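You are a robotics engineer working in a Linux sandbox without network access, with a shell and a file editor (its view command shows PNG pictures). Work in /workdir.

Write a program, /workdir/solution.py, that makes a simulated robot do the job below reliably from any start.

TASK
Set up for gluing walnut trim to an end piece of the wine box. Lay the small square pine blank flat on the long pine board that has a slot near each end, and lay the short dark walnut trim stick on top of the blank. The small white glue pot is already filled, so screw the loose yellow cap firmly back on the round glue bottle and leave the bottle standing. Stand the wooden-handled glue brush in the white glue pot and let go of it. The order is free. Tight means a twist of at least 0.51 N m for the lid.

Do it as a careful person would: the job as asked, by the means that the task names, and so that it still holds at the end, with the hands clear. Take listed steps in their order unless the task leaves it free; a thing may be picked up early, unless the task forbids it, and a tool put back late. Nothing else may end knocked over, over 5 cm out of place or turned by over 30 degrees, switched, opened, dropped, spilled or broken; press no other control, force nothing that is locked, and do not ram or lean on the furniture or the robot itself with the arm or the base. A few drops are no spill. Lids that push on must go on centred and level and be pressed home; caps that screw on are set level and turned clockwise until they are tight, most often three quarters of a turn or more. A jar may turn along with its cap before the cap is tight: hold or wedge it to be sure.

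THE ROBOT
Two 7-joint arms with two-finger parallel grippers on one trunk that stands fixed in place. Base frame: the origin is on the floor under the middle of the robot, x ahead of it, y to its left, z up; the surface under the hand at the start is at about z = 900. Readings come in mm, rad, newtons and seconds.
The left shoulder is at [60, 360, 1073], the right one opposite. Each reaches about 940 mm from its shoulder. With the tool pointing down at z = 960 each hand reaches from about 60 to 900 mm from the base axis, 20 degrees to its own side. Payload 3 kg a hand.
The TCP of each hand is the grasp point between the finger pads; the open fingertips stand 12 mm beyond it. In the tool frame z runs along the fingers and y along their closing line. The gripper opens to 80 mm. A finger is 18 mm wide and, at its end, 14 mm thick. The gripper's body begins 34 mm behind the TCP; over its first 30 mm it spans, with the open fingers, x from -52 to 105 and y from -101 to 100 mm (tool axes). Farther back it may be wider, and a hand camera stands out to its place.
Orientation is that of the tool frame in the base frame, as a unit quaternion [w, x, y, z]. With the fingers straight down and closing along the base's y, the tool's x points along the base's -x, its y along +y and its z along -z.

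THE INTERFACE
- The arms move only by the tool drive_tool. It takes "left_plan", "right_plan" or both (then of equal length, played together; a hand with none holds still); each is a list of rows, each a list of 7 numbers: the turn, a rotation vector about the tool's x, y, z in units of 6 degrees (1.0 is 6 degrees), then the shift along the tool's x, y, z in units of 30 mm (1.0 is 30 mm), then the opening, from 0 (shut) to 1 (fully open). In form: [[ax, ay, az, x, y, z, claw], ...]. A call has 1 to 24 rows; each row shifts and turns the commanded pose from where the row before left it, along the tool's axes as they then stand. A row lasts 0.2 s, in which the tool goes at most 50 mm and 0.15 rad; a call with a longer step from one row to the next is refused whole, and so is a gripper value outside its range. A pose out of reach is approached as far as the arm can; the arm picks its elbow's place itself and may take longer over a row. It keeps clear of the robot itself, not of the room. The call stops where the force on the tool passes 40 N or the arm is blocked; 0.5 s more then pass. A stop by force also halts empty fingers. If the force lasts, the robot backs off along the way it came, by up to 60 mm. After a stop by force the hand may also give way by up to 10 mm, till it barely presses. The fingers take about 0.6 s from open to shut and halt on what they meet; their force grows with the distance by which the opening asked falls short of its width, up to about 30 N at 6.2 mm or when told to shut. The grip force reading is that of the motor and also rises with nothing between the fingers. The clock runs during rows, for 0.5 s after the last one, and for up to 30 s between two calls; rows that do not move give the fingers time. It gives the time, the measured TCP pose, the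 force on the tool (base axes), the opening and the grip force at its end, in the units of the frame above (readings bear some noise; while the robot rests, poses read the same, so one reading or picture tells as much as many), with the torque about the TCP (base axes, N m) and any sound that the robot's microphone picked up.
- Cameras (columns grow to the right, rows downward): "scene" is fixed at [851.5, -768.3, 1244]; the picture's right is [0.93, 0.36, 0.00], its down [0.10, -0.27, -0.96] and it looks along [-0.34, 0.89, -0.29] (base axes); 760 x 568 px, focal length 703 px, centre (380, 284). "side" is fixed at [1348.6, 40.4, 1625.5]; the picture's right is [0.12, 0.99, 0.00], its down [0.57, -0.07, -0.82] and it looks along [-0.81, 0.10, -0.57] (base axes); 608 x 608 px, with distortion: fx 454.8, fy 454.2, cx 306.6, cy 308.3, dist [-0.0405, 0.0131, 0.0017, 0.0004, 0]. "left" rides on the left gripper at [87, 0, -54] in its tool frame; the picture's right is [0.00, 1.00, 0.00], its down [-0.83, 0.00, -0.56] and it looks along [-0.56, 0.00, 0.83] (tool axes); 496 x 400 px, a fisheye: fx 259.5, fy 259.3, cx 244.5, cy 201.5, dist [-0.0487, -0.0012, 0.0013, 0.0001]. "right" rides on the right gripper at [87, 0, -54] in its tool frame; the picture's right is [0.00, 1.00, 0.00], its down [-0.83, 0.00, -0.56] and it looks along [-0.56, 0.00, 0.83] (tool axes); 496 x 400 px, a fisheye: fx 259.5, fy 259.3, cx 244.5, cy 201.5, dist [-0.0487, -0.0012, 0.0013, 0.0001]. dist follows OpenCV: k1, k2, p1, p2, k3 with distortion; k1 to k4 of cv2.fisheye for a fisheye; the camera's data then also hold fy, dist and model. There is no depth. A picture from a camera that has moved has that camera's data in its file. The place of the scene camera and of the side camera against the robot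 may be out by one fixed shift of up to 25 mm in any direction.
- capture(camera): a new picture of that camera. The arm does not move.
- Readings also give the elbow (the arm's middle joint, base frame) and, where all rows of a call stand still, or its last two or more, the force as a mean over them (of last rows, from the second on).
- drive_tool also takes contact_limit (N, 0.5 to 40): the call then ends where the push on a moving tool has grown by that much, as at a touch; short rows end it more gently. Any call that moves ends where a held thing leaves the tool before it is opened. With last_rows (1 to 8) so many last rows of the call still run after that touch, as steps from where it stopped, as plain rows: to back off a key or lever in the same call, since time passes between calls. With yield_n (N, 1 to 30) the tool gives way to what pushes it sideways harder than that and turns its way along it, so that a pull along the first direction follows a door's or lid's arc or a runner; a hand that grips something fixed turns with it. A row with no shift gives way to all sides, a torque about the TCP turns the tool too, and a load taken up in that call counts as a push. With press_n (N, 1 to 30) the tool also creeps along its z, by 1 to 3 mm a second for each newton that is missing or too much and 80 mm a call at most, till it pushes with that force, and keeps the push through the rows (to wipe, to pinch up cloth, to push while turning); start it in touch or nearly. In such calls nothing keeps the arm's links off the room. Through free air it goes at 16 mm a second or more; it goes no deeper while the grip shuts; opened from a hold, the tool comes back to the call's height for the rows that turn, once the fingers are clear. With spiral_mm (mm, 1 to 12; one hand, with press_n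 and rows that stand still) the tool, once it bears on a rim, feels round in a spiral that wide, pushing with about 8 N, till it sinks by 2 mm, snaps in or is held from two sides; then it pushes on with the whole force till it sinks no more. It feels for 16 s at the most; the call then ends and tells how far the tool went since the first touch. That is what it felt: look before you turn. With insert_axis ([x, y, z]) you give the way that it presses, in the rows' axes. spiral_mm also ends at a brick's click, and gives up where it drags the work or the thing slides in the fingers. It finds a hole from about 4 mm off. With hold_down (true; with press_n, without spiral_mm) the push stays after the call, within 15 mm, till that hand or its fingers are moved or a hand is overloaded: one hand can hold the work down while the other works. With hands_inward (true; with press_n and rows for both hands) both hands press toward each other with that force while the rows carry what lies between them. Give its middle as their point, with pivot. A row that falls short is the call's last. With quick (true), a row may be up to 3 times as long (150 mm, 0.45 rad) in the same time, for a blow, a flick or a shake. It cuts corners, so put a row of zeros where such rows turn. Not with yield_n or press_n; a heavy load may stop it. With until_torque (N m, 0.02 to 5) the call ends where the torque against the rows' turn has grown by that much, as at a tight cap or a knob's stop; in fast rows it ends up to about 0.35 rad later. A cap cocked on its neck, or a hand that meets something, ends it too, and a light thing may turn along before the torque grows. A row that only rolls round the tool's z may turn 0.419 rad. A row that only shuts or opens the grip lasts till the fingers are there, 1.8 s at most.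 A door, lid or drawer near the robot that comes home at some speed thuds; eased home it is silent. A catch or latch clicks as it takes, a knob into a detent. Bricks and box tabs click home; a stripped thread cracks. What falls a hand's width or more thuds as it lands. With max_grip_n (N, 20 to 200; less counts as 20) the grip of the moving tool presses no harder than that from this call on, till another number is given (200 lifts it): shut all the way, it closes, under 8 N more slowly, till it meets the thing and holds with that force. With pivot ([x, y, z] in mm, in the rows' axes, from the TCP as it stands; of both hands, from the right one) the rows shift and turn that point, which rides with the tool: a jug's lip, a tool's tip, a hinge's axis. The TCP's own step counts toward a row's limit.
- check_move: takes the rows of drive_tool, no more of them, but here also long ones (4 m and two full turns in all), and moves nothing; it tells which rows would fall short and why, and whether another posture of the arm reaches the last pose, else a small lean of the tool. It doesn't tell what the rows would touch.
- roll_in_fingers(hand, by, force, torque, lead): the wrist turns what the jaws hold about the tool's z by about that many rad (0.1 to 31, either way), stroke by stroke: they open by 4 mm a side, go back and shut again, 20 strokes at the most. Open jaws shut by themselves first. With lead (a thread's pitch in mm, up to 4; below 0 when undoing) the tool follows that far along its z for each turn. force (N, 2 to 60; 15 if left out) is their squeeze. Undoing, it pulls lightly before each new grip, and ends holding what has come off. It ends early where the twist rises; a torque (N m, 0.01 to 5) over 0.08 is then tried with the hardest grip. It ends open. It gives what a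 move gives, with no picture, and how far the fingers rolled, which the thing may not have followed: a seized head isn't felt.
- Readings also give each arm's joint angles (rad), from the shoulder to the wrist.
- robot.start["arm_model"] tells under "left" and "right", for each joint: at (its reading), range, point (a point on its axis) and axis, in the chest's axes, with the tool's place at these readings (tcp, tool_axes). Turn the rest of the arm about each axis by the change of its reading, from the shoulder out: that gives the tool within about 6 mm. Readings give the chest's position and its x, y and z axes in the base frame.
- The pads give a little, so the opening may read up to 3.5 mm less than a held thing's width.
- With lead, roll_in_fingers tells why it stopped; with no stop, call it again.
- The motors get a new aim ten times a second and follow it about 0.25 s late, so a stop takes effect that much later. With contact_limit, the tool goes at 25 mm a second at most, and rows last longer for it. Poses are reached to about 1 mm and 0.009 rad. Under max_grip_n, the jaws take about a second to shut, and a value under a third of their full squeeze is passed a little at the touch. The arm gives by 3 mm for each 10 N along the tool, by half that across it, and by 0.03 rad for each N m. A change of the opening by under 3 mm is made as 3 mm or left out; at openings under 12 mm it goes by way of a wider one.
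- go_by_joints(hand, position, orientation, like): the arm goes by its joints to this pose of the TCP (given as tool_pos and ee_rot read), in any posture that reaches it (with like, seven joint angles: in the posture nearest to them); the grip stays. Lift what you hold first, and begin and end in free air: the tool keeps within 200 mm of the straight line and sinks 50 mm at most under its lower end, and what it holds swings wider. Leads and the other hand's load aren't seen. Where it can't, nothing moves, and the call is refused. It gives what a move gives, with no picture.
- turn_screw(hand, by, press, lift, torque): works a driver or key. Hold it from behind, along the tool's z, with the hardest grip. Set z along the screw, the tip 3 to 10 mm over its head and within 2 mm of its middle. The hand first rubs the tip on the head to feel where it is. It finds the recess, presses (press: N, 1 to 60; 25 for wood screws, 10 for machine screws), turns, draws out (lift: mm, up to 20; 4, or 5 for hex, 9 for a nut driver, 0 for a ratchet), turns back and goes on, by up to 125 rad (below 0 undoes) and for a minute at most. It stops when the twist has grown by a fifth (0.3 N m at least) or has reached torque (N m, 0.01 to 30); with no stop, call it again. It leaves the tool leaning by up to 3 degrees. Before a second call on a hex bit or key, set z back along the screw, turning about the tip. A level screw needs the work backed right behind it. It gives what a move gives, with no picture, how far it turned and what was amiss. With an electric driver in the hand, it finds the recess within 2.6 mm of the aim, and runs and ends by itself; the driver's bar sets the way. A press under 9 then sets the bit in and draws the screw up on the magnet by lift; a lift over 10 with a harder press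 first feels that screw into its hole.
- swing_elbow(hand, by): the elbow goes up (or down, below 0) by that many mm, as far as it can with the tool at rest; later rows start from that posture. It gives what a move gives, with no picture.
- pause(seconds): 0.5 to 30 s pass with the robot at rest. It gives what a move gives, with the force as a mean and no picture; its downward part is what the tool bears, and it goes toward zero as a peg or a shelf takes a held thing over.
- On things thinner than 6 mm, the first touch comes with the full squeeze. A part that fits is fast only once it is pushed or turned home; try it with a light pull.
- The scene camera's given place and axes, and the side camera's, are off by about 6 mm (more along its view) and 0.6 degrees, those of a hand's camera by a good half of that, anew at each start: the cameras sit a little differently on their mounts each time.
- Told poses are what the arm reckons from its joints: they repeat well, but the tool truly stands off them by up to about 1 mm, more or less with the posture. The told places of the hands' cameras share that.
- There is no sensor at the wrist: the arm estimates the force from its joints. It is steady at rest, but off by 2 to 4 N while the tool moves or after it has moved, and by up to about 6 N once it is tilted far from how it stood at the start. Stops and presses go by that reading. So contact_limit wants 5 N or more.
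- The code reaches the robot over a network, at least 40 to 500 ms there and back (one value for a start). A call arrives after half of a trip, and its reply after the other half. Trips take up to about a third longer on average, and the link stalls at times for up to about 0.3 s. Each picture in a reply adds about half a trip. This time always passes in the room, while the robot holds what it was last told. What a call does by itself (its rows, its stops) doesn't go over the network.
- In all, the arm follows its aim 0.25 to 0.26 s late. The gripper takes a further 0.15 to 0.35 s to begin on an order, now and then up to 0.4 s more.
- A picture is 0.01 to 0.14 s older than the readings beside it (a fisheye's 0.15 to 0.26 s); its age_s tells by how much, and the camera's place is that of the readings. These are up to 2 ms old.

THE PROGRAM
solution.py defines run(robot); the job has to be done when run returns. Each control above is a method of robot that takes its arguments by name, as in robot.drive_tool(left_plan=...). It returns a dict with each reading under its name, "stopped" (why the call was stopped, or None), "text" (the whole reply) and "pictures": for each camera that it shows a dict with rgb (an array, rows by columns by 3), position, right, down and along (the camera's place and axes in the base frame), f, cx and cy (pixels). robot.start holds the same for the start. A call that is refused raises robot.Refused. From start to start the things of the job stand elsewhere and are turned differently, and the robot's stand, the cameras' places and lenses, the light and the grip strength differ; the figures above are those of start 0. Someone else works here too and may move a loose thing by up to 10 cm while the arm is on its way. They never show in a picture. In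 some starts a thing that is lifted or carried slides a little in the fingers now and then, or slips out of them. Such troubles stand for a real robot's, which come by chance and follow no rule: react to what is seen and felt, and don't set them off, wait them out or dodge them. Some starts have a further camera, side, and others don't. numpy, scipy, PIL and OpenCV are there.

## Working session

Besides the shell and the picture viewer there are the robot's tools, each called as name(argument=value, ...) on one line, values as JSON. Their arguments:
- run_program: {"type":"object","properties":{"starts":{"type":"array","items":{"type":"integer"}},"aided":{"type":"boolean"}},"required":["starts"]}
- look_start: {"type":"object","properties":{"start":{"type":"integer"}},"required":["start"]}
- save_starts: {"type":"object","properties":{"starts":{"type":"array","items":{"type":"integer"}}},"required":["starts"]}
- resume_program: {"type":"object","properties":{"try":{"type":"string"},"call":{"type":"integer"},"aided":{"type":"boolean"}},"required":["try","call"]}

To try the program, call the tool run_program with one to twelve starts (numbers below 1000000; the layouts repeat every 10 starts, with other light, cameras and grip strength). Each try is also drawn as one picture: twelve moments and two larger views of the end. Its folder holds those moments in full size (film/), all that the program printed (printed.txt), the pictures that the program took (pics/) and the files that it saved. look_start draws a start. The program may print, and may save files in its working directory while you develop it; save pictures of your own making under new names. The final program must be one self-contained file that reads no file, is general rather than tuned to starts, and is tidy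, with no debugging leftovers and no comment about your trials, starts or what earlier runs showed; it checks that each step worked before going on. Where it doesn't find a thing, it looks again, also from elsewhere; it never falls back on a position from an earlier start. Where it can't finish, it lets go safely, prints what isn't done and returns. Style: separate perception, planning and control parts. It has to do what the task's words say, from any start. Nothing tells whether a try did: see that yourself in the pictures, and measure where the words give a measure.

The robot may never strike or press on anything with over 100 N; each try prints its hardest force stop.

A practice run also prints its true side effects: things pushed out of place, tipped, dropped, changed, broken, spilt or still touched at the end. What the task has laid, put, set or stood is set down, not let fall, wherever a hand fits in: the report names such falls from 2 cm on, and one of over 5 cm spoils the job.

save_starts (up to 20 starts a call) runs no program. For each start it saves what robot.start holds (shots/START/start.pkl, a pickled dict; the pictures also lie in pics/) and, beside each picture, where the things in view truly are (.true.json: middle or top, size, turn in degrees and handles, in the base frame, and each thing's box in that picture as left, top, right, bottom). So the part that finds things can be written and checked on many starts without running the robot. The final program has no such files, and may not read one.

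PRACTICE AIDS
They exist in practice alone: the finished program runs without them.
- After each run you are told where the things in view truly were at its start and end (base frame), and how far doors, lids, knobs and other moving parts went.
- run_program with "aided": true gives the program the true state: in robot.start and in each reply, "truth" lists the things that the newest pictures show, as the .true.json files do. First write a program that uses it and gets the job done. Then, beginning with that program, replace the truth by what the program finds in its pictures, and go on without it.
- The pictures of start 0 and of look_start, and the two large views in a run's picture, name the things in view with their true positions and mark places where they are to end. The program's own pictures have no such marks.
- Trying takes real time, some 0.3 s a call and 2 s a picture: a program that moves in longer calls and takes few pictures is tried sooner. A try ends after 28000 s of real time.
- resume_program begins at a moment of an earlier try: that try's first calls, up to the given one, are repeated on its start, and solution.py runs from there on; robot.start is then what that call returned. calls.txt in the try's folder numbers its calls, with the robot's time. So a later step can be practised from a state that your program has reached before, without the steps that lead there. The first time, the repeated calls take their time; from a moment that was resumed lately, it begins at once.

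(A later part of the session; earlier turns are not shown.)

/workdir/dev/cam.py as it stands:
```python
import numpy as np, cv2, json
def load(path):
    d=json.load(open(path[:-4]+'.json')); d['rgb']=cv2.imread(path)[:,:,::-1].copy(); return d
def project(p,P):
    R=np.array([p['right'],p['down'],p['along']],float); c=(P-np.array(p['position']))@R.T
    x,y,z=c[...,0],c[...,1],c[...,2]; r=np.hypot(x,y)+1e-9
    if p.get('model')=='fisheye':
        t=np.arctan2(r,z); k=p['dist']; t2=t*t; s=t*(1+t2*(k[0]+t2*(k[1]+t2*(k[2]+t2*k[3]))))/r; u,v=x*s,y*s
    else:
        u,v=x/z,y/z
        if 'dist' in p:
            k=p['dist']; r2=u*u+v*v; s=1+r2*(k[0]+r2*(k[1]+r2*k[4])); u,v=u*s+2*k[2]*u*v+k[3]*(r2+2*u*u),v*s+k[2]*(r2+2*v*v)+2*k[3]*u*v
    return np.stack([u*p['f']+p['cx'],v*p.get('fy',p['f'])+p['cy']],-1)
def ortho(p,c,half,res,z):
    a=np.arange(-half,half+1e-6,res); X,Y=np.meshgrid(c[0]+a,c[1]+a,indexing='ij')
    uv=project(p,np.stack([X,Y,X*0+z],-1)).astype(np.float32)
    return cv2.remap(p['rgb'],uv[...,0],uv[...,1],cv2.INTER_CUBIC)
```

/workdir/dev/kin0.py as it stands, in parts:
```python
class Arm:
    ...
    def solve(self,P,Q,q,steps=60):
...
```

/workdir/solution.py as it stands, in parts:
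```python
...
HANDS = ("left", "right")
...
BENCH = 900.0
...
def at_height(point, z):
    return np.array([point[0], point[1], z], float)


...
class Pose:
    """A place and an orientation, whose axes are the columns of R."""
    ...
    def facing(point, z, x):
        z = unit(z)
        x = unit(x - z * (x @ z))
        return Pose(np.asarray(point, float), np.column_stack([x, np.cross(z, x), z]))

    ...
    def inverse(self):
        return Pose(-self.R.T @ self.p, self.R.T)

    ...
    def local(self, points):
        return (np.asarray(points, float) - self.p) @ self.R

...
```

View /tmp/a.png

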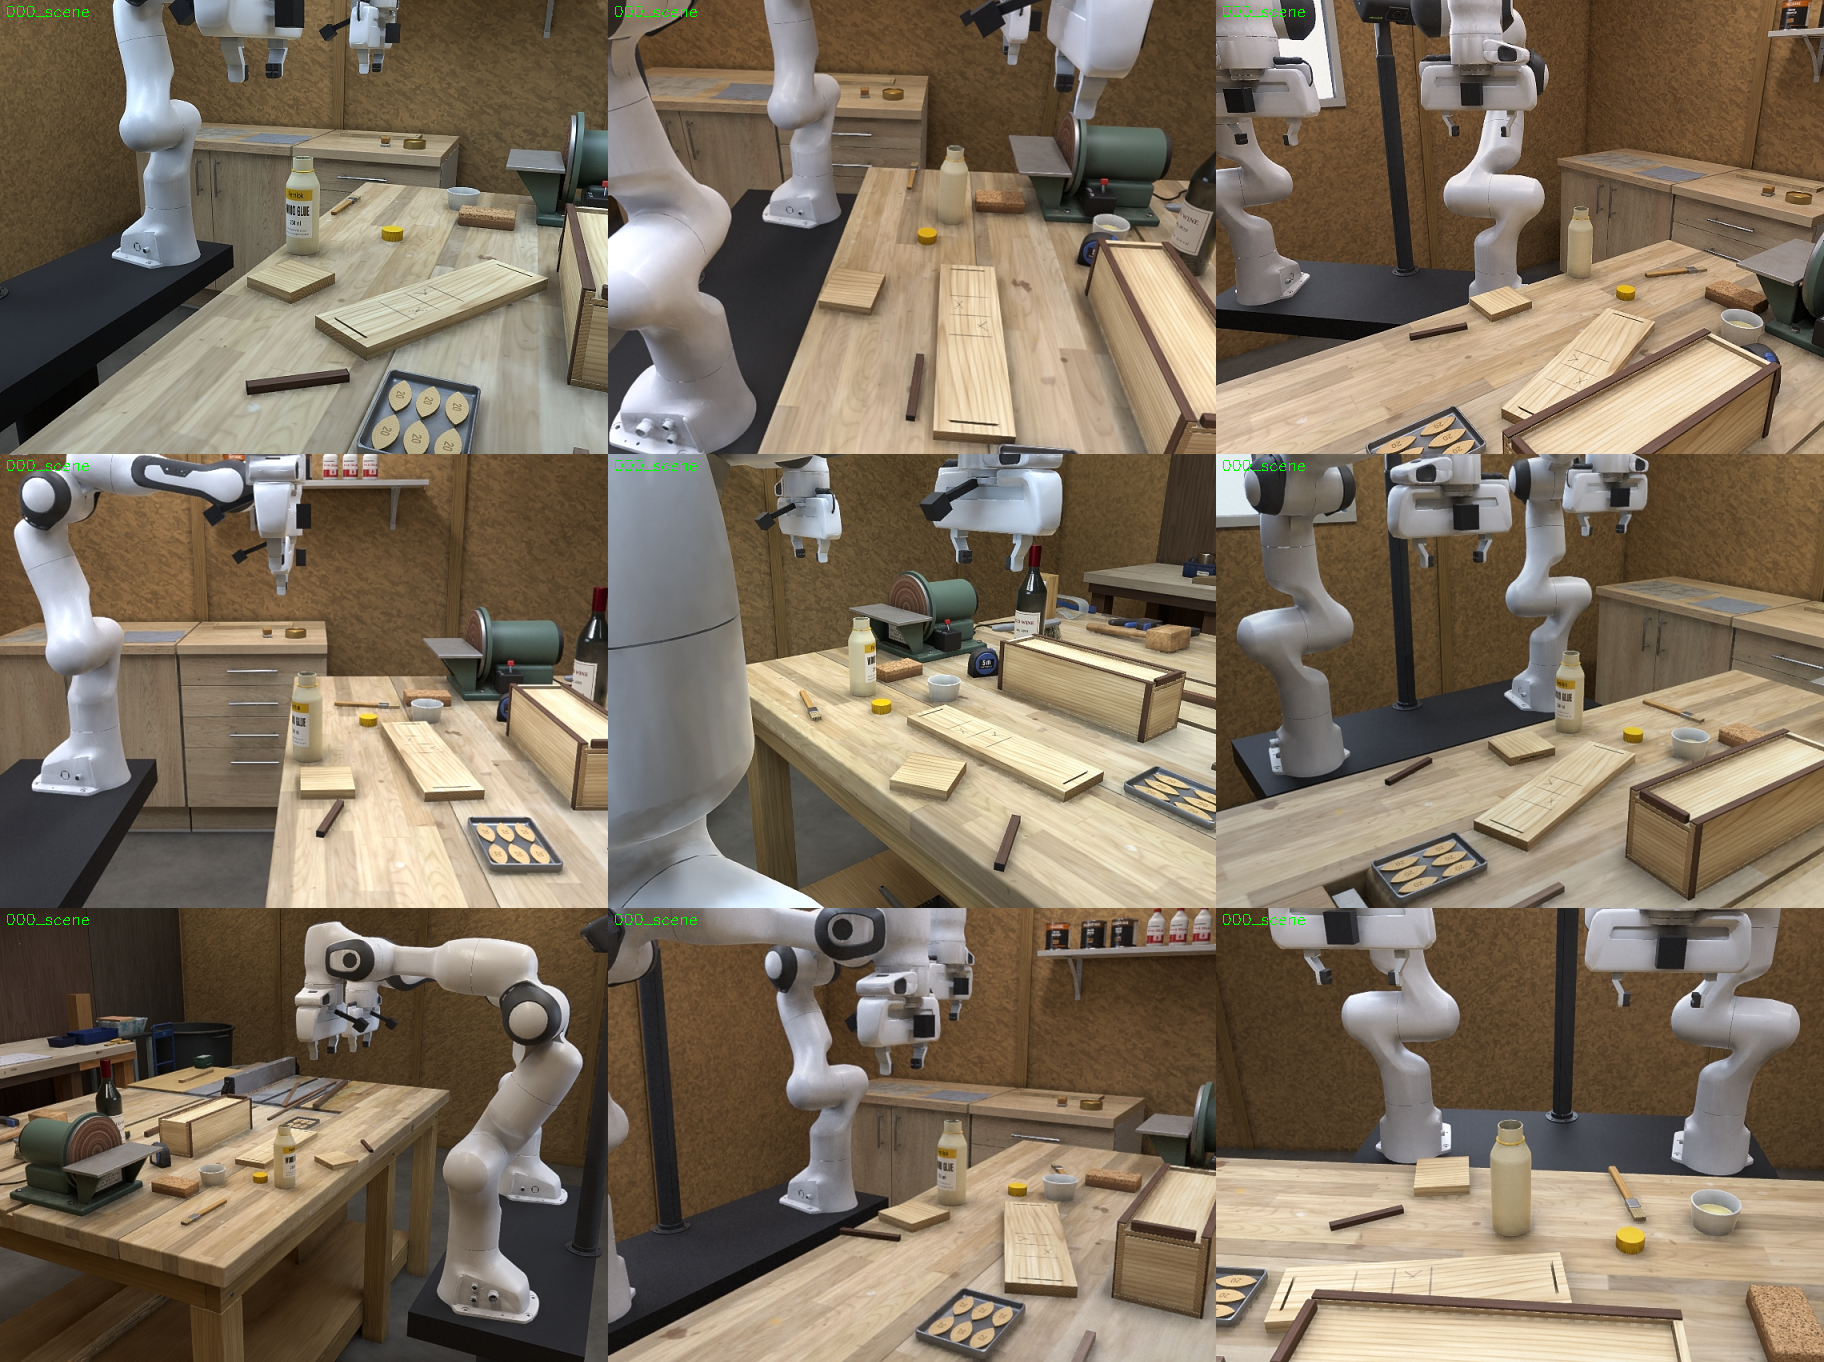

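View /tmp/b.png

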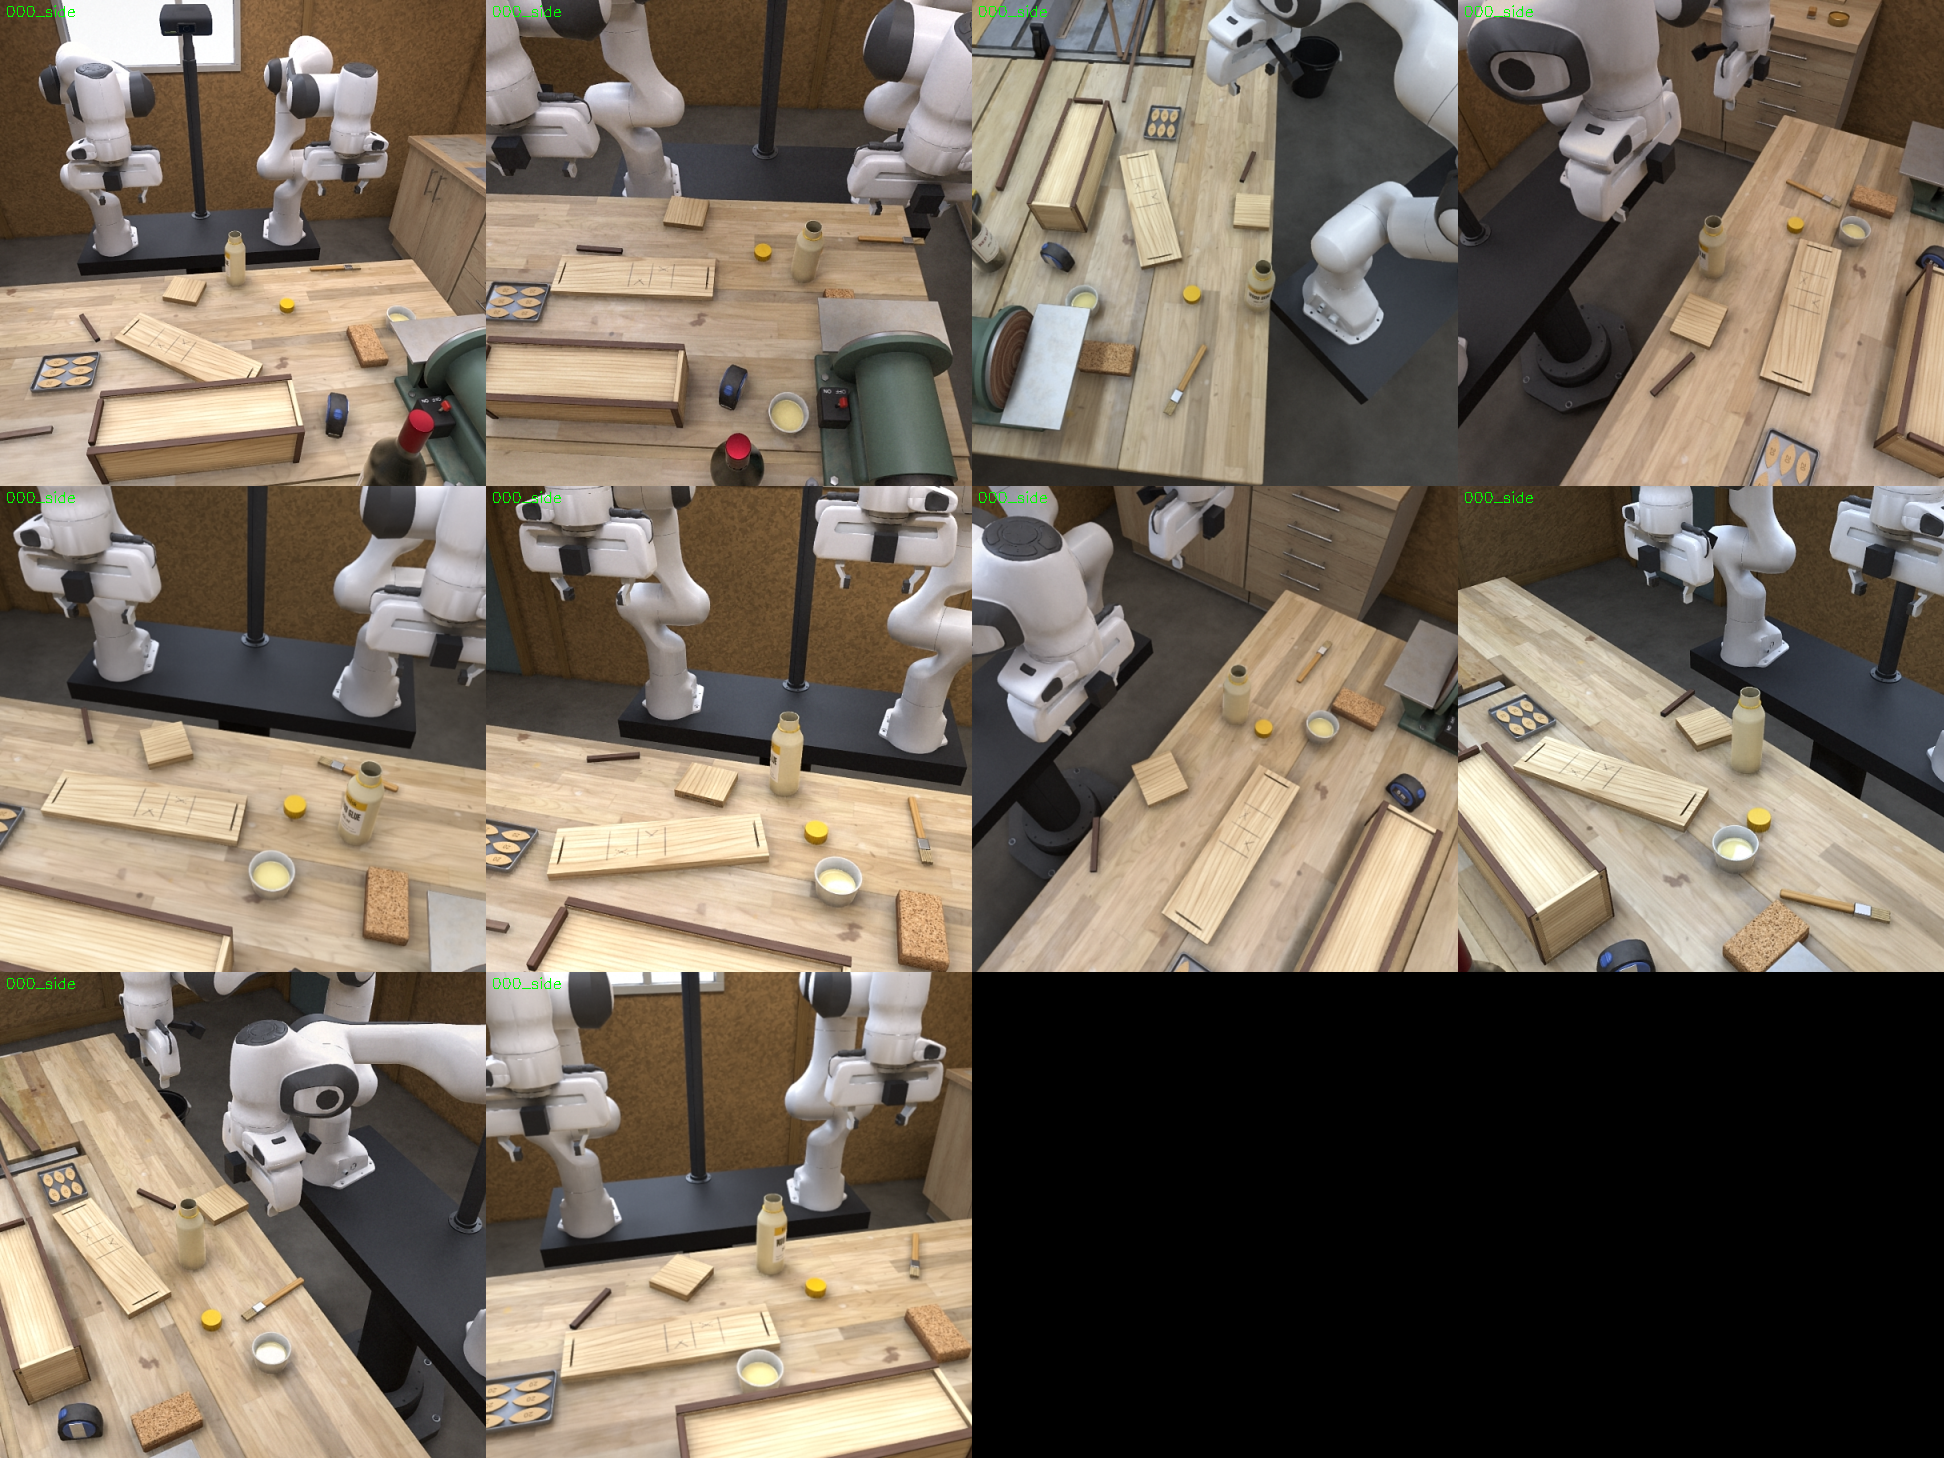

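```bash
cd /workdir; cat > /tmp/t.py <<'E'
import pickle,numpy as np,cv2
st,data,truth=pickle.load(open('runs/009_start1/survey.pkl','rb'))
h,p,r=data[3]
print({k:v for k,v in p.items() if k!='rgb'})
print(r.keys())
import json; print(json.dumps(st['arm_model']))
print([k for k in st])
ims=[cv2.resize(data[i][1]['rgb'][:,:,::-1],None,fx=1.2,fy=1.2) for i in (3,4,8,9,16,17)]
cv2.imwrite('/tmp/a.png',np.vstack([np.hstack(ims[:3]),np.hstack(ims[3:])]))
E
python3 /tmp/t.py
```

```text
{'position': array([ 377.7,  445.9, 1337.9]), 'right': array([-2.628e-01,  9.648e-01, -5.000e-04]), 'down': array([0.9298, 0.2535, 0.2672]), 'along': array([ 0.258 ,  0.0697, -0.9636]), 'f': 259.5, 'cx': 244.5, 'cy': 201.5, 'fy': 259.3, 'dist': array([-0.0487, -0.0012,  0.0013,  0.0001]), 'model': 'fisheye', 'age_s': 0.213}
dict_keys(['stopped', 't', 'left_tool_pos', 'left_ee_rot', 'left_ft_force', 'left_moment', 'left_width', 'left_grasp_force', 'left_joint angles', 'left_elbow', 'right_tool_pos', 'right_ee_rot', 'right_ft_force', 'right_moment', 'right_width', 'right_grasp_force', 'right_joint angles', 'right_elbow', 'chest position', 'chest axes', 'truth', 'arm_model', "left joints allow a turn about the tool's z of", "right joints allow a turn about the tool's z of", 'taken'])
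{"left": {"at": [0.26005, -0.11676, 0.08151, 1.77151, 0.00785, 1.48632, 0.34051], "range": [[-2.86234, 2.86234], [-1.72788, 1.72788], [-2.86234, 2.86234], [0.10472, 3.03687], [-2.86234, 2.86234], [-0.57596, 3.12414], [-3.64774, 2.07694]], "point": [[60.0, 360.0, 0.0], [60.0, 360.0, 0.0], [24.4, 369.5, 313.8], [101.6, 342.0, 323.4], [468.6, 211.3, 373.3], [468.6, 211.3, 373.3], [551.6, 182.1, 266.3]], "axis": [[0.0, 0.0, -1.0], [0.2571, 0.9664, 0.0], [0.1126, -0.03, -0.9932], [0.3344, 0.9424, 0.0095], [-0.9394, 0.3324, 0.0841], [0.3338, 0.9427, 0.0017], [-0.0007, -0.0015, 1.0]], "slides": [false, false, false, false, false, false, false], "tcp": [551.7, 182.2, 166.3], "tool_axes": [[-1.0, -0.0002, -0.0007], [-0.0002, 1.0, 0.0015], [0.0007, 0.0015, -1.0]]}, "right": {"at": [-0.00279, -0.16476, -0.02653, 1.6537, -0.00471, 1.65213, -0.03002], "range": [[-2.86234, 2.86234], [-1.72788, 1.72788], [-2.86234, 2.86234], [0.10472, 3.03687], [-2.86234, 2.86234], [-0.57596, 3.12414], [-3.64774, 2.07694]], "point": [[60.0, -360.0, 0.0], [60.0, -360.0, 0.0], [8.2, -359.9, 311.7], [89.5, -362.3, 325.2], [465.3, -373.7, 438.8], [465.3, -373.7, 438.8], [553.3, -376.3, 331.9]], "axis": [[0.0, 0.0, 1.0], [0.0028, 1.0, 0.0], [-0.164, 0.0005, 0.9865], [0.0291, 0.9996, 0.0044], [0.9962, -0.0293, 0.0817], [0.0294, 0.9996, -0.0004], [0.0004, -0.0004, -1.0]], "slides": [false, false, false, false, false, false, false], "tcp": [553.4, -376.4, 231.9], "tool_axes": [[-1.0, -0.0005, -0.0004], [-0.0005, 1.0, -0.0004], [0.0004, -0.0004, -1.0]]}}
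['stopped', 'text', 't', 'left_tool_pos', 'left_ee_rot', 'left_ft_force', 'left_moment', 'left_width', 'left_grasp_force', 'left_joint angles', 'left_elbow', 'right_tool_pos', 'right_ee_rot', 'right_ft_force', 'right_moment', 'right_width', 'right_grasp_force', 'right_joint angles', 'right_elbow', 'chest position', 'chest axes', 'truth', 'pictures', 'arm_model']
```

View /tmp/a.png

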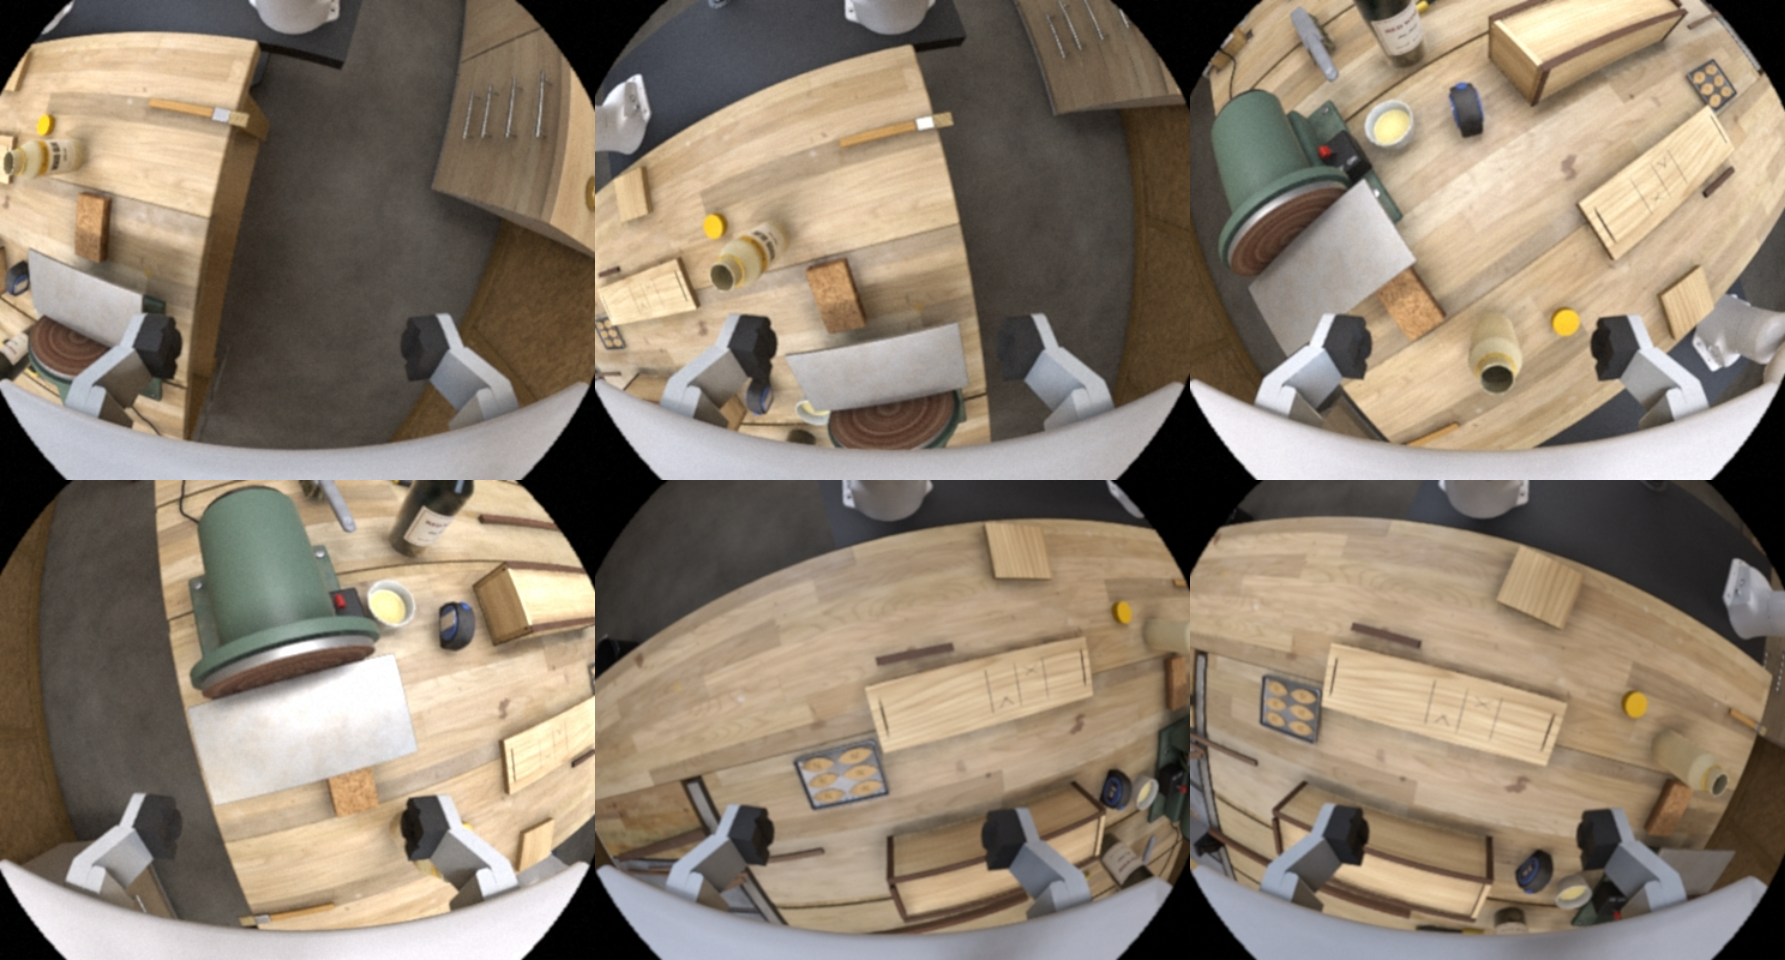

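```bash
cd /workdir/dev; cat > p1_view.py <<'E'
# ---------------------------------------------------------------- perception: cameras

CAMERA = Pose.facing([87.0, 0.0, -54.0], [-0.559, 0.0, 0.829], np.array([0.0, 1.0, 0.0]))


def corners(low, high):
    return np.array(list(itertools.product(*zip(low, high))), float)


@dataclass(frozen=True)
class Grid:
    """Level square cells; an array on the grid is indexed [x, y]."""
    origin: np.ndarray
    cell: float
    shape: tuple

    @staticmethod
    def between(low, high, cell):
        low = np.floor(np.asarray(low[:2]) / cell) * cell
        return Grid(low, cell, tuple(np.ceil((np.asarray(high[:2]) - low) / cell).astype(int) + 1))

    @staticmethod
    def around(point, radius, cell):
        return Grid.between(np.asarray(point[:2]) - radius, np.asarray(point[:2]) + radius, cell)

    def points(self, z):
        xy = np.moveaxis(np.indices(self.shape, np.float32), 0, -1) * self.cell + self.origin.astype(np.float32)
        return np.dstack([xy, np.full(self.shape, z, np.float32)])

    def point(self, index, z=BENCH):
        return at_height(self.origin + np.asarray(index) * self.cell, z)

    def index(self, points):
        return (np.asarray(points)[..., :2] - self.origin) / self.cell

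    def read(self, array, points, outside=0.0):
        index = np.moveaxis(self.index(points), -1, 0)
        return ndimage.map_coordinates(array, index, order=0, cval=outside)


class View:
    """One picture of a hand's fisheye camera. `mounts` holds each camera's offset from its told place."""

    def __init__(self, hand, picture, opening, mounts):
        self.hand, self.mounts = hand, mounts
        axes = np.column_stack([picture["right"], picture["down"], picture["along"]])
        self.told = Pose(np.array(picture["position"], float), Rotation.from_matrix(axes).as_matrix())
        self.focal = np.array([picture["f"], picture["fy"]], np.float32)
        self.middle = np.array([picture["cx"], picture["cy"]], np.float32)
        self.lens = np.array(picture["dist"], float)
        self.rgb = np.asarray(picture["rgb"], np.float32)
        self.clear = self.unhidden(opening)

    @property
    def pose(self):
        return self.told @ self.mounts[self.hand]

    def image_of(self, local):
        radius = np.hypot(local[..., 0], local[..., 1]) + 1e-6
        angle = np.arctan2(radius, local[..., 2])
        bent = angle * np.polyval([*self.lens[::-1], 1.0], np.minimum(angle, 1.5) ** 2)
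        return (local[..., :2] * (bent / radius)[..., None] * self.focal + self.middle).astype(np.float32)

    def project(self, points):
        return self.image_of(self.pose.local(points))

    def unhidden(self, opening):
        """The pixels inside the lens's circle that the gripper does not cover."""
        mask = np.zeros(self.rgb.shape[:2], np.uint8)
        cv2.circle(mask, tuple(int(v) for v in self.middle), int(0.95 * self.focal[0]), 1, -1)
        half = opening / 2
        for side in (np.array([1, 1, 1]), np.array([1, -1, 1])):
            tip = corners([-10, half - 1.5, -10], [10, half + 13, 13]) * side
            root = corners([-12, half + 5, -36], [12, half + 29, -22]) * side
            for part in (tip, np.vstack([tip[::2], root])):
                cv2.fillConvexPoly(mask, cv2.convexHull(self.image_of(CAMERA.local(part)).astype(np.int32)), 0)
        body = self.image_of(CAMERA.local([[17, y, -31] for y in range(-120, 121, 10)]))
        cv2.fillPoly(mask, [np.vstack([body, [[2000, 2000], [-2000, 2000]]]).astype(np.int32)], 0)
        return mask

    def sample(self, points, image=None):
        """The image's values at these points in space, and whether they are seen."""
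        pixels = self.project(points)
        flat = pixels.reshape(-1, pixels.shape[-2], 2)
        values = cv2.remap(self.rgb if image is None else image, flat, None, cv2.INTER_LINEAR)
        seen = cv2.remap(self.clear, flat, None, cv2.INTER_NEAREST) > 0
        return values.reshape(*pixels.shape[:-1], -1), seen.reshape(pixels.shape[:-1])
E
cat > build.py <<'E'
import sys,glob,os
os.chdir(os.path.dirname(os.path.abspath(__file__)))
def source(extra=()):
    return '\n\n'.join(open(f).read().strip('\n')+'\n' for f in sorted(glob.glob('p[0-9]*.py'))+list(extra))
if __name__=='__main__':
    open('../solution.py','w').write(source(sys.argv[1:]))
E
cat > lib.py <<'E'
import os,glob,pickle,time,sys
_d=os.path.dirname(os.path.abspath(__file__))
for _f in sorted(glob.glob(_d+'/p[0-9]*.py')): exec(compile(open(_f).read(),_f,'exec'))
np.set_printoptions(precision=1,suppress=True,linewidth=170)
def save(name,ims,n=3,k=1):
    ims=[np.clip(i,0,255).astype(np.uint8) for i in ims]; ims=[np.dstack([i]*3) if i.ndim==2 else i[:,:,::-1] for i in ims]
    H=max(i.shape[0] for i in ims); W=max(i.shape[1] for i in ims)
    ims=[cv2.copyMakeBorder(np.ascontiguousarray(i),0,H-i.shape[0]+3,0,W-i.shape[1]+3,0) for i in ims]
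    while len(ims)%n: ims.append(ims[0]*0)
    im=np.vstack([np.hstack(ims[i:i+n]) for i in range(0,len(ims),n)])
    cv2.imwrite(name,cv2.resize(im,None,fx=k,fy=k,interpolation=cv2.INTER_AREA if k<1 else cv2.INTER_LINEAR))
E
cat > /tmp/t.py <<'E'
import sys; sys.path.insert(0,'/workdir/dev')
from lib import *
st,data,truth=pickle.load(open('/workdir/runs/009_start1/survey.pkl','rb'))
M={h:Pose(np.zeros(3),np.eye(3)) for h in HANDS}
ims=[]
for i in (3,16):
    h,p,r=data[i]; v=View(h,p,r[h+'_width'],M); ims.append(v.rgb*(0.5+0.5*v.clear[...,None])+[0,0,60]*(1-v.clear[...,None]))
    q=r[h+'_ee_rot']; T=Pose(np.array(r[h+'_tool_pos']),Rotation.from_quat([*q[1:],q[0]]).as_matrix()); c=T.inverse()@v.told; print(c.p,c.R*1000)
import cam
for f in glob.glob('/workdir/runs/008_start0/pics/*right.png')[:0]: print(f)
for f,w in (('/workdir/runs/002_start0/pics/',13),):
    print(sorted(os.listdir(f))[:30])
save('/tmp/a.png',ims,2,1.6)
E
python3 /tmp/t.py
```

```text
[ 87.3   0.2 -51.3] [[   2.9 -826.2 -563.4]
 [1000.     4.8   -2. ]
 [   4.4 -563.4  826.2]]
[ 87.    0.4 -53.7] [[  -0.2 -825.5 -564.3]
 [1000.     1.5   -2.5]
 [   2.9 -564.3  825.5]]
['000_left.json', '000_left.png', '000_right.json', '000_right.png', '000_scene.json', '000_scene.png', '000_side.json', '000_side.png', '002_left.json', '002_left.png', '004_left.json', '004_left.png', '007_left.json', '007_left.png', '011_left.json', '011_left.png', '015_right.json', '015_right.png']
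```

View /tmp/a.png

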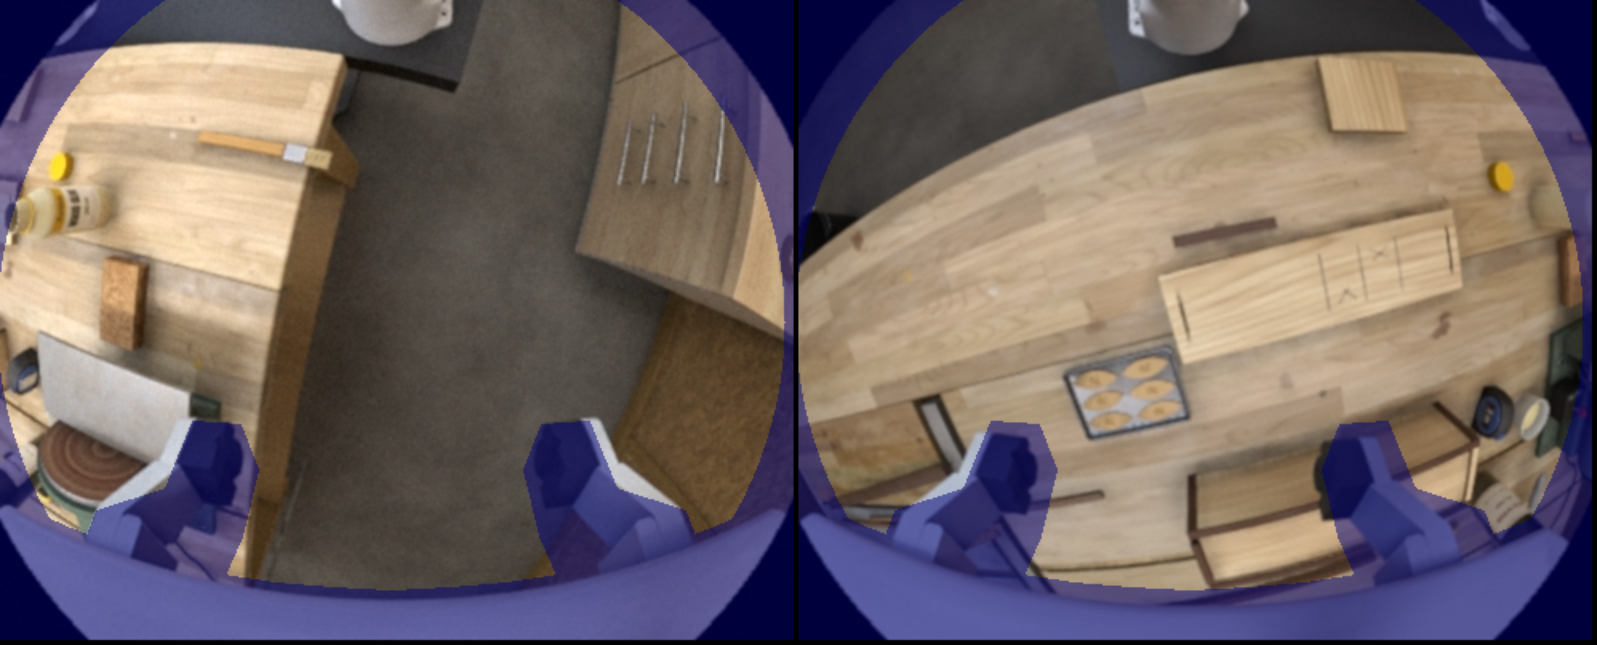

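```bash
cd /workdir/dev; python3 - <<'E'
import re
s=open('p1_view.py').read()
s=s.replace('''            tip = corners([-10, half - 1.5, -10], [10, half + 13, 13]) * side
            root = corners([-12, half + 5, -36], [12, half + 29, -22]) * side
''','''            tip = corners([-9, half, -10], [9, half + 16, 12]) * side
            root = corners([-10, half + 8, -36], [12, half + 31, -20]) * side
''')
s=s.replace('''[[17, y, -31] for y in range(-120, 121, 10)]))''','''[[15, y, -34] for y in range(-120, 121, 10)]))''')
s=s.replace('''        return mask

''','''        return cv2.erode(mask, cv2.getStructuringElement(cv2.MORPH_ELLIPSE, (21, 21)))

''').replace('int(0.95 * self.focal[0])','int(1.02 * self.focal[0])')
s+='''

def grain(view, grid, fine=2.0, coarse=9.0):
    """The view laid on the bench's plane with only its local pattern left, and where it is seen."""
    rgb, seen = view.sample(grid.points(BENCH))
    weight = seen.astype(np.float32)
    light = np.log(rgb.mean(2) + 8) * weight

    def blurred(image, width):
        sigma = width / grid.cell
        return cv2.GaussianBlur(image, None, sigma) / (cv2.GaussianBlur(weight, None, sigma) + 1e-4)

    pattern = (blurred(light, fine) - blurred(light, coarse)) * weight
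    return pattern / np.sqrt(blurred(pattern ** 2, coarse) + 0.006 ** 2), seen


def shared_marks(first, second, patterns):
    """Pairs of places on the bench's plane at which two views show the same mark."""
    (grid_a, image_a, seen_a), (grid_b, image_b, seen_b) = patterns[first], patterns[second]
    half, slack, pairs = 14, 12, []
    for i, j in itertools.product(*(range(half, n - half, 20) for n in grid_a.shape)):
        k, l = np.round(grid_b.index(grid_a.point((i, j)))).astype(int)
        patch = np.s_[i - half:i + half + 1, j - half:j + half + 1]
        field_ = np.s_[k - half - slack:k + half + slack + 1, l - half - slack:l + half + slack + 1]
        if min(k, l) < half + slack or k + half + slack >= grid_b.shape[0] or l + half + slack >= grid_b.shape[1]:
            continue
        if not (seen_a[patch].all() and seen_b[field_].all()):
            continue
        score = cv2.matchTemplate(image_b[field_], image_a[patch], cv2.TM_CCOEFF_NORMED)
        m, n = np.unravel_index(score.argmax(), score.shape)
        if score[m, n] < 0.65 or not (0 < m < 2 * slack and 0 < n < 2 * slack):
            continue
        slopes = np.gradient(score[m - 1:m + 2, n - 1:n + 2])
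        bend = -np.array([[*(np.diff(score[m - 1:m + 2, n], 2)), np.gradient(slopes[0], axis=1)[1, 1]],
                          [np.gradient(slopes[0], axis=1)[1, 1], *(np.diff(score[m, n - 1:n + 2], 2))]])
        if np.linalg.eigvalsh(bend)[0] > 0.03:
            peak = np.array([m, n]) - slack + np.linalg.solve(bend, [slopes[0][1, 1], slopes[1][1, 1]])
            pairs.append((grid_a.point((i, j)), grid_b.point(np.array([k, l]) + peak)))
    return pairs


def calibrate(views, mounts):
    """Sets each camera's offset on its mount so that all views agree on the bench's grain."""
    patterns = []
    for view in views:
        grid = Grid.around(view.pose.p, 380, 2.0)
        patterns.append((grid, *grain(view, grid)))
    sights = []
    for pair in itertools.combinations(range(len(views)), 2):
        if np.linalg.norm(views[pair[0]].pose.p - views[pair[1]].pose.p) < 520:
            marks = shared_marks(*pair, patterns)
            if marks:
                sights.append([(views[n], views[n].pose.local(places)) for n, places in zip(pair, zip(*marks))])

    def offsets(numbers):
        return {hand: Pose(part[:3], Rotation.from_rotvec(part[3:] / 500).as_matrix())
                for hand, part in zip(HANDS, numbers.reshape(2, 6))}

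    def misfit(numbers):
        trial = offsets(numbers)

        def landing(view, rays):
            pose = view.told @ trial[view.hand]
            rays = rays @ pose.R.T
            return pose.p[:2] + rays[:, :2] * (BENCH - pose.p[2]) / rays[:, 2:]

        return np.concatenate([(landing(*a) - landing(*b)).ravel() for a, b in sights] + [numbers / 5])

    numbers = np.zeros(12)
    for scale in (4.0, 1.5, 0.6):
        fit = optimize.least_squares(misfit, numbers, loss="cauchy", f_scale=scale)
        numbers = fit.x
    mounts.update(offsets(numbers))
    return fit
'''
open('p1_view.py','w').write(s)
E
cat > /tmp/t.py <<'E'
import sys; sys.path.insert(0,'/workdir/dev')
from lib import *
for S in (1,2):
    st,data,truth=pickle.load(open(f'/workdir/runs/009_start{S}/survey.pkl','rb'))
    M={h:Pose(np.zeros(3),np.eye(3)) for h in HANDS}
    V=[View(h,p,r[h+'_width'],M) for h,p,r in data[:22]]
    for h,p,r in data[:22:3]:
        q=r[h+'_ee_rot']; T=Pose(np.array(r[h+'_tool_pos']),Rotation.from_quat([*q[1:],q[0]]).as_matrix()); c=T.inverse()@View(h,p,80,M).told; print(h,c.p,Rotation.from_matrix(CAMERA.R.T@c.R).as_rotvec()*1000)
    for k in range(2):
        t=time.time(); f=calibrate(V,M); r=np.abs(f.fun); print(time.time()-t,len(r),np.percentile(r,[25,50,75,90]).round(2).tolist(),f.x)
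    g=Grid.around(V[17].pose.p,380,2.)
    save('/tmp/a.png',[128+50*grain(V[i],g)[0] for i in (16,17,18)]+[V[i].sample(g.points(900))[0]*V[i].sample(g.points(900))[1][...,None] for i in (16,17,18)],3,1.5)
E
python3 /tmp/t.py
```

```text
left [ 87.4  -0.4 -51.5] [-1.3 -1.1 -0.4]
left [ 87.3   0.2 -51.3] [-5.2 -2.  -4.8]
left [ 87.7   0.6 -50.7] [-6.5  0.1  0.3]
left [ 87.8  -0.7 -51.4] [-2.  -0.5 -0.4]
left [ 88.5  -0.3 -51.9] [-2.5  0.3 -2. ]
right [ 86.8  -0.2 -53.9] [-6.3  0.5  0.1]
right [ 86.5  -0.4 -53.7] [-4.6  0.3  2.8]
right [ 86.6   0.2 -53.6] [-3.2  1.8 -1.5]
3.478036403656006 3352 [0.41, 1.01, 3.81, 10.51] [ 2.7  8.7 -0.1  1.  -2.4  0.1  5.7  1.  -2.9  3.9 -2.1 -2.2]
3.3997247219085693 3510 [0.36, 1.01, 3.87, 10.5] [ 2.8  8.4  0.   0.7 -2.5  0.1  5.7  0.7 -3.   3.6 -2.1 -2.1]
left [ 87.2  -1.  -52.4] [-4.2  0.5  0.3]
left [ 86.3  -0.7 -52.8] [-5.6 -3.9 -5.3]
left [ 85.8  -0.5 -52.5] [-4.7  1.   2.1]
left [ 86.6   0.9 -52.6] [-1.9 -1.8  0.3]
left [ 85.8   0.3 -53.3] [-1.3 -0.  -2.1]
right [ 86.2  -0.2 -53.7] [-3.8 -0.8  0.7]
right [ 86.3  -0.8 -53.8] [-3.7  0.6  2.7]
right [ 86.6   0.1 -54.1] [-3.2  1.5  0.9]
3.196741819381714 5248 [0.21, 0.49, 1.04, 4.12] [-1.4  0.7 -3.1  2.2 -1.1 -2.3  4.2  0.4 -4.3 -2.  -1.7  0.6]
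3.127767562866211 5282 [0.16, 0.35, 1.0, 4.11] [-1.4  0.6 -3.1  2.1 -1.1 -2.3  4.2  0.6 -4.2 -1.7 -1.8  0.6]
```

View /tmp/a.png

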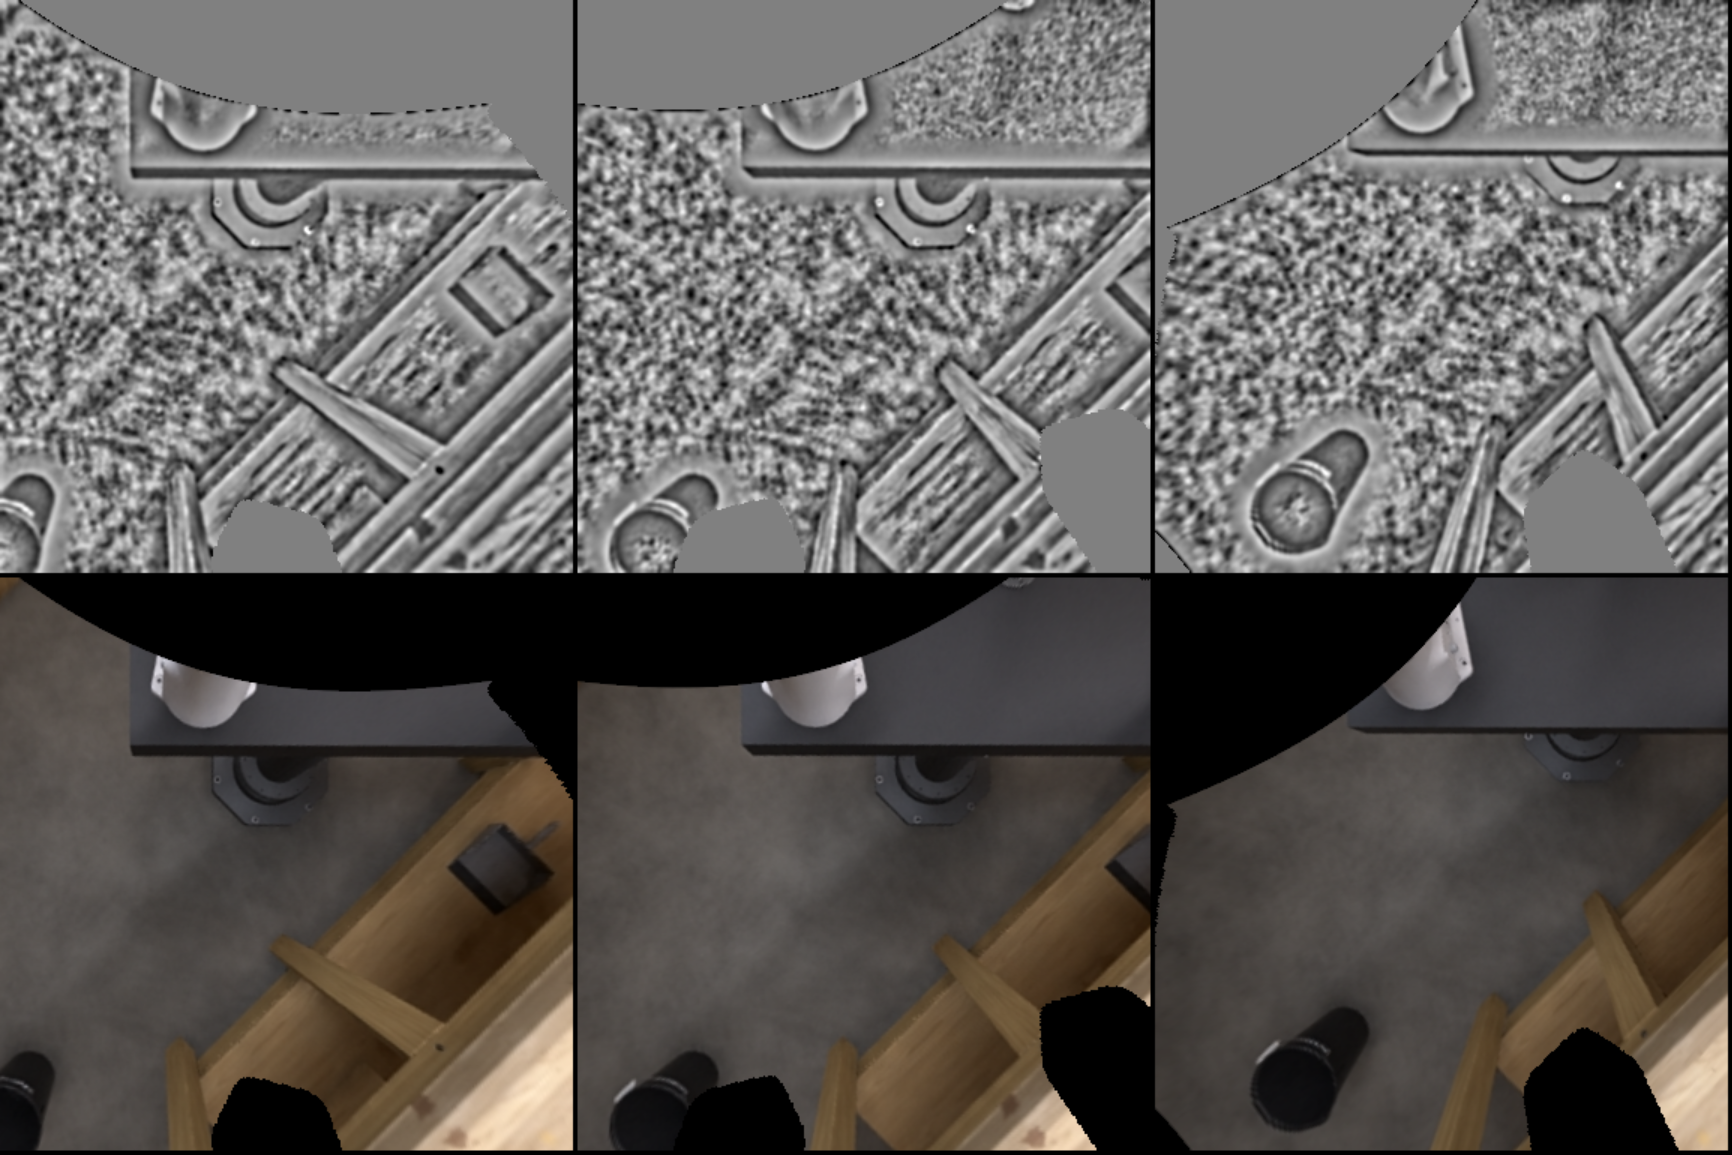

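```bash
cd /workdir/dev; cat > /tmp/t.py <<'E'
import sys; sys.path.insert(0,'/workdir/dev')
from lib import *
for S in (1,2):
    st,data,truth=pickle.load(open(f'/workdir/runs/009_start{S}/survey.pkl','rb'))
    M={h:Pose(np.zeros(3),np.eye(3)) for h in HANDS}
    V=[View(h,p,r[h+'_width'],M) for h,p,r in data[:22]]
    c=np.array(truth['lid']['centre']); print(c)
    def rep():
        out=[]
        for i,v in enumerate(V):
            g=Grid.around(c,45,1.); rgb,seen=v.sample(g.points(920))
            if not seen.all(): continue
            m=(rgb[...,2]<0.3*rgb[...,0])&(rgb[...,0]>120)
            m=cv2.matchTemplate(np.pad(m.astype(np.float32)*rgb[...,0],22),(np.hypot(*(np.indices((45,45))-22))<20).astype(np.float32)-0.3,cv2.TM_CCORR)
            out.append(f"{v.hand[0]}{i}:{(g.point(np.unravel_index(m.argmax(),m.shape))-c)[:2]}")
        print(' '.join(out))
    rep(); f=calibrate(V,M); print(f.x); rep()
    if S==1:
        g=Grid.between([200,-500],[900,400],2.)
        ims=[]
        for i in (4,5,6,8,9,10,16,17):
            a,s=grain(V[i],g); ims.append(128+50*a)
        save('/tmp/a.png',ims,4,1)
E
python3 /tmp/t.py
```

```text
[400. -22. 910.]
l3:[-4.  8.] l4:[-6.  8.] l5:[-15.  14.] l6:[-45. -45.] r16:[  4. -11.] r17:[ 5. -7.] r18:[ 3. -5.] r19:[ 8. -9.] r20:[ 3. -9.]
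[ 2.7  8.7 -0.1  1.  -2.4  0.1  5.7  1.  -2.9  3.9 -2.1 -2.2]
l3:[3. 5.] l4:[1. 4.] l5:[-17.  19.] l6:[-45. -45.] r16:[ 1. -5.] r17:[ 1. -4.] r18:[-3. -3.] r19:[ 3. -5.] r20:[ 3. -4.]
[228. 692. 910.]
l0:[-24.  -3.] l1:[-33. -16.] l2:[ 3. -1.] l3:[ 5. -2.] l13:[3. 1.]
[-1.4  0.7 -3.1  2.2 -1.1 -2.3  4.2  0.4 -4.3 -2.  -1.7  0.6]
l0:[-20.  -2.] l1:[-29. -19.] l2:[ 0. -5.] l3:[ 2. -4.] l13:[2. 2.]
```

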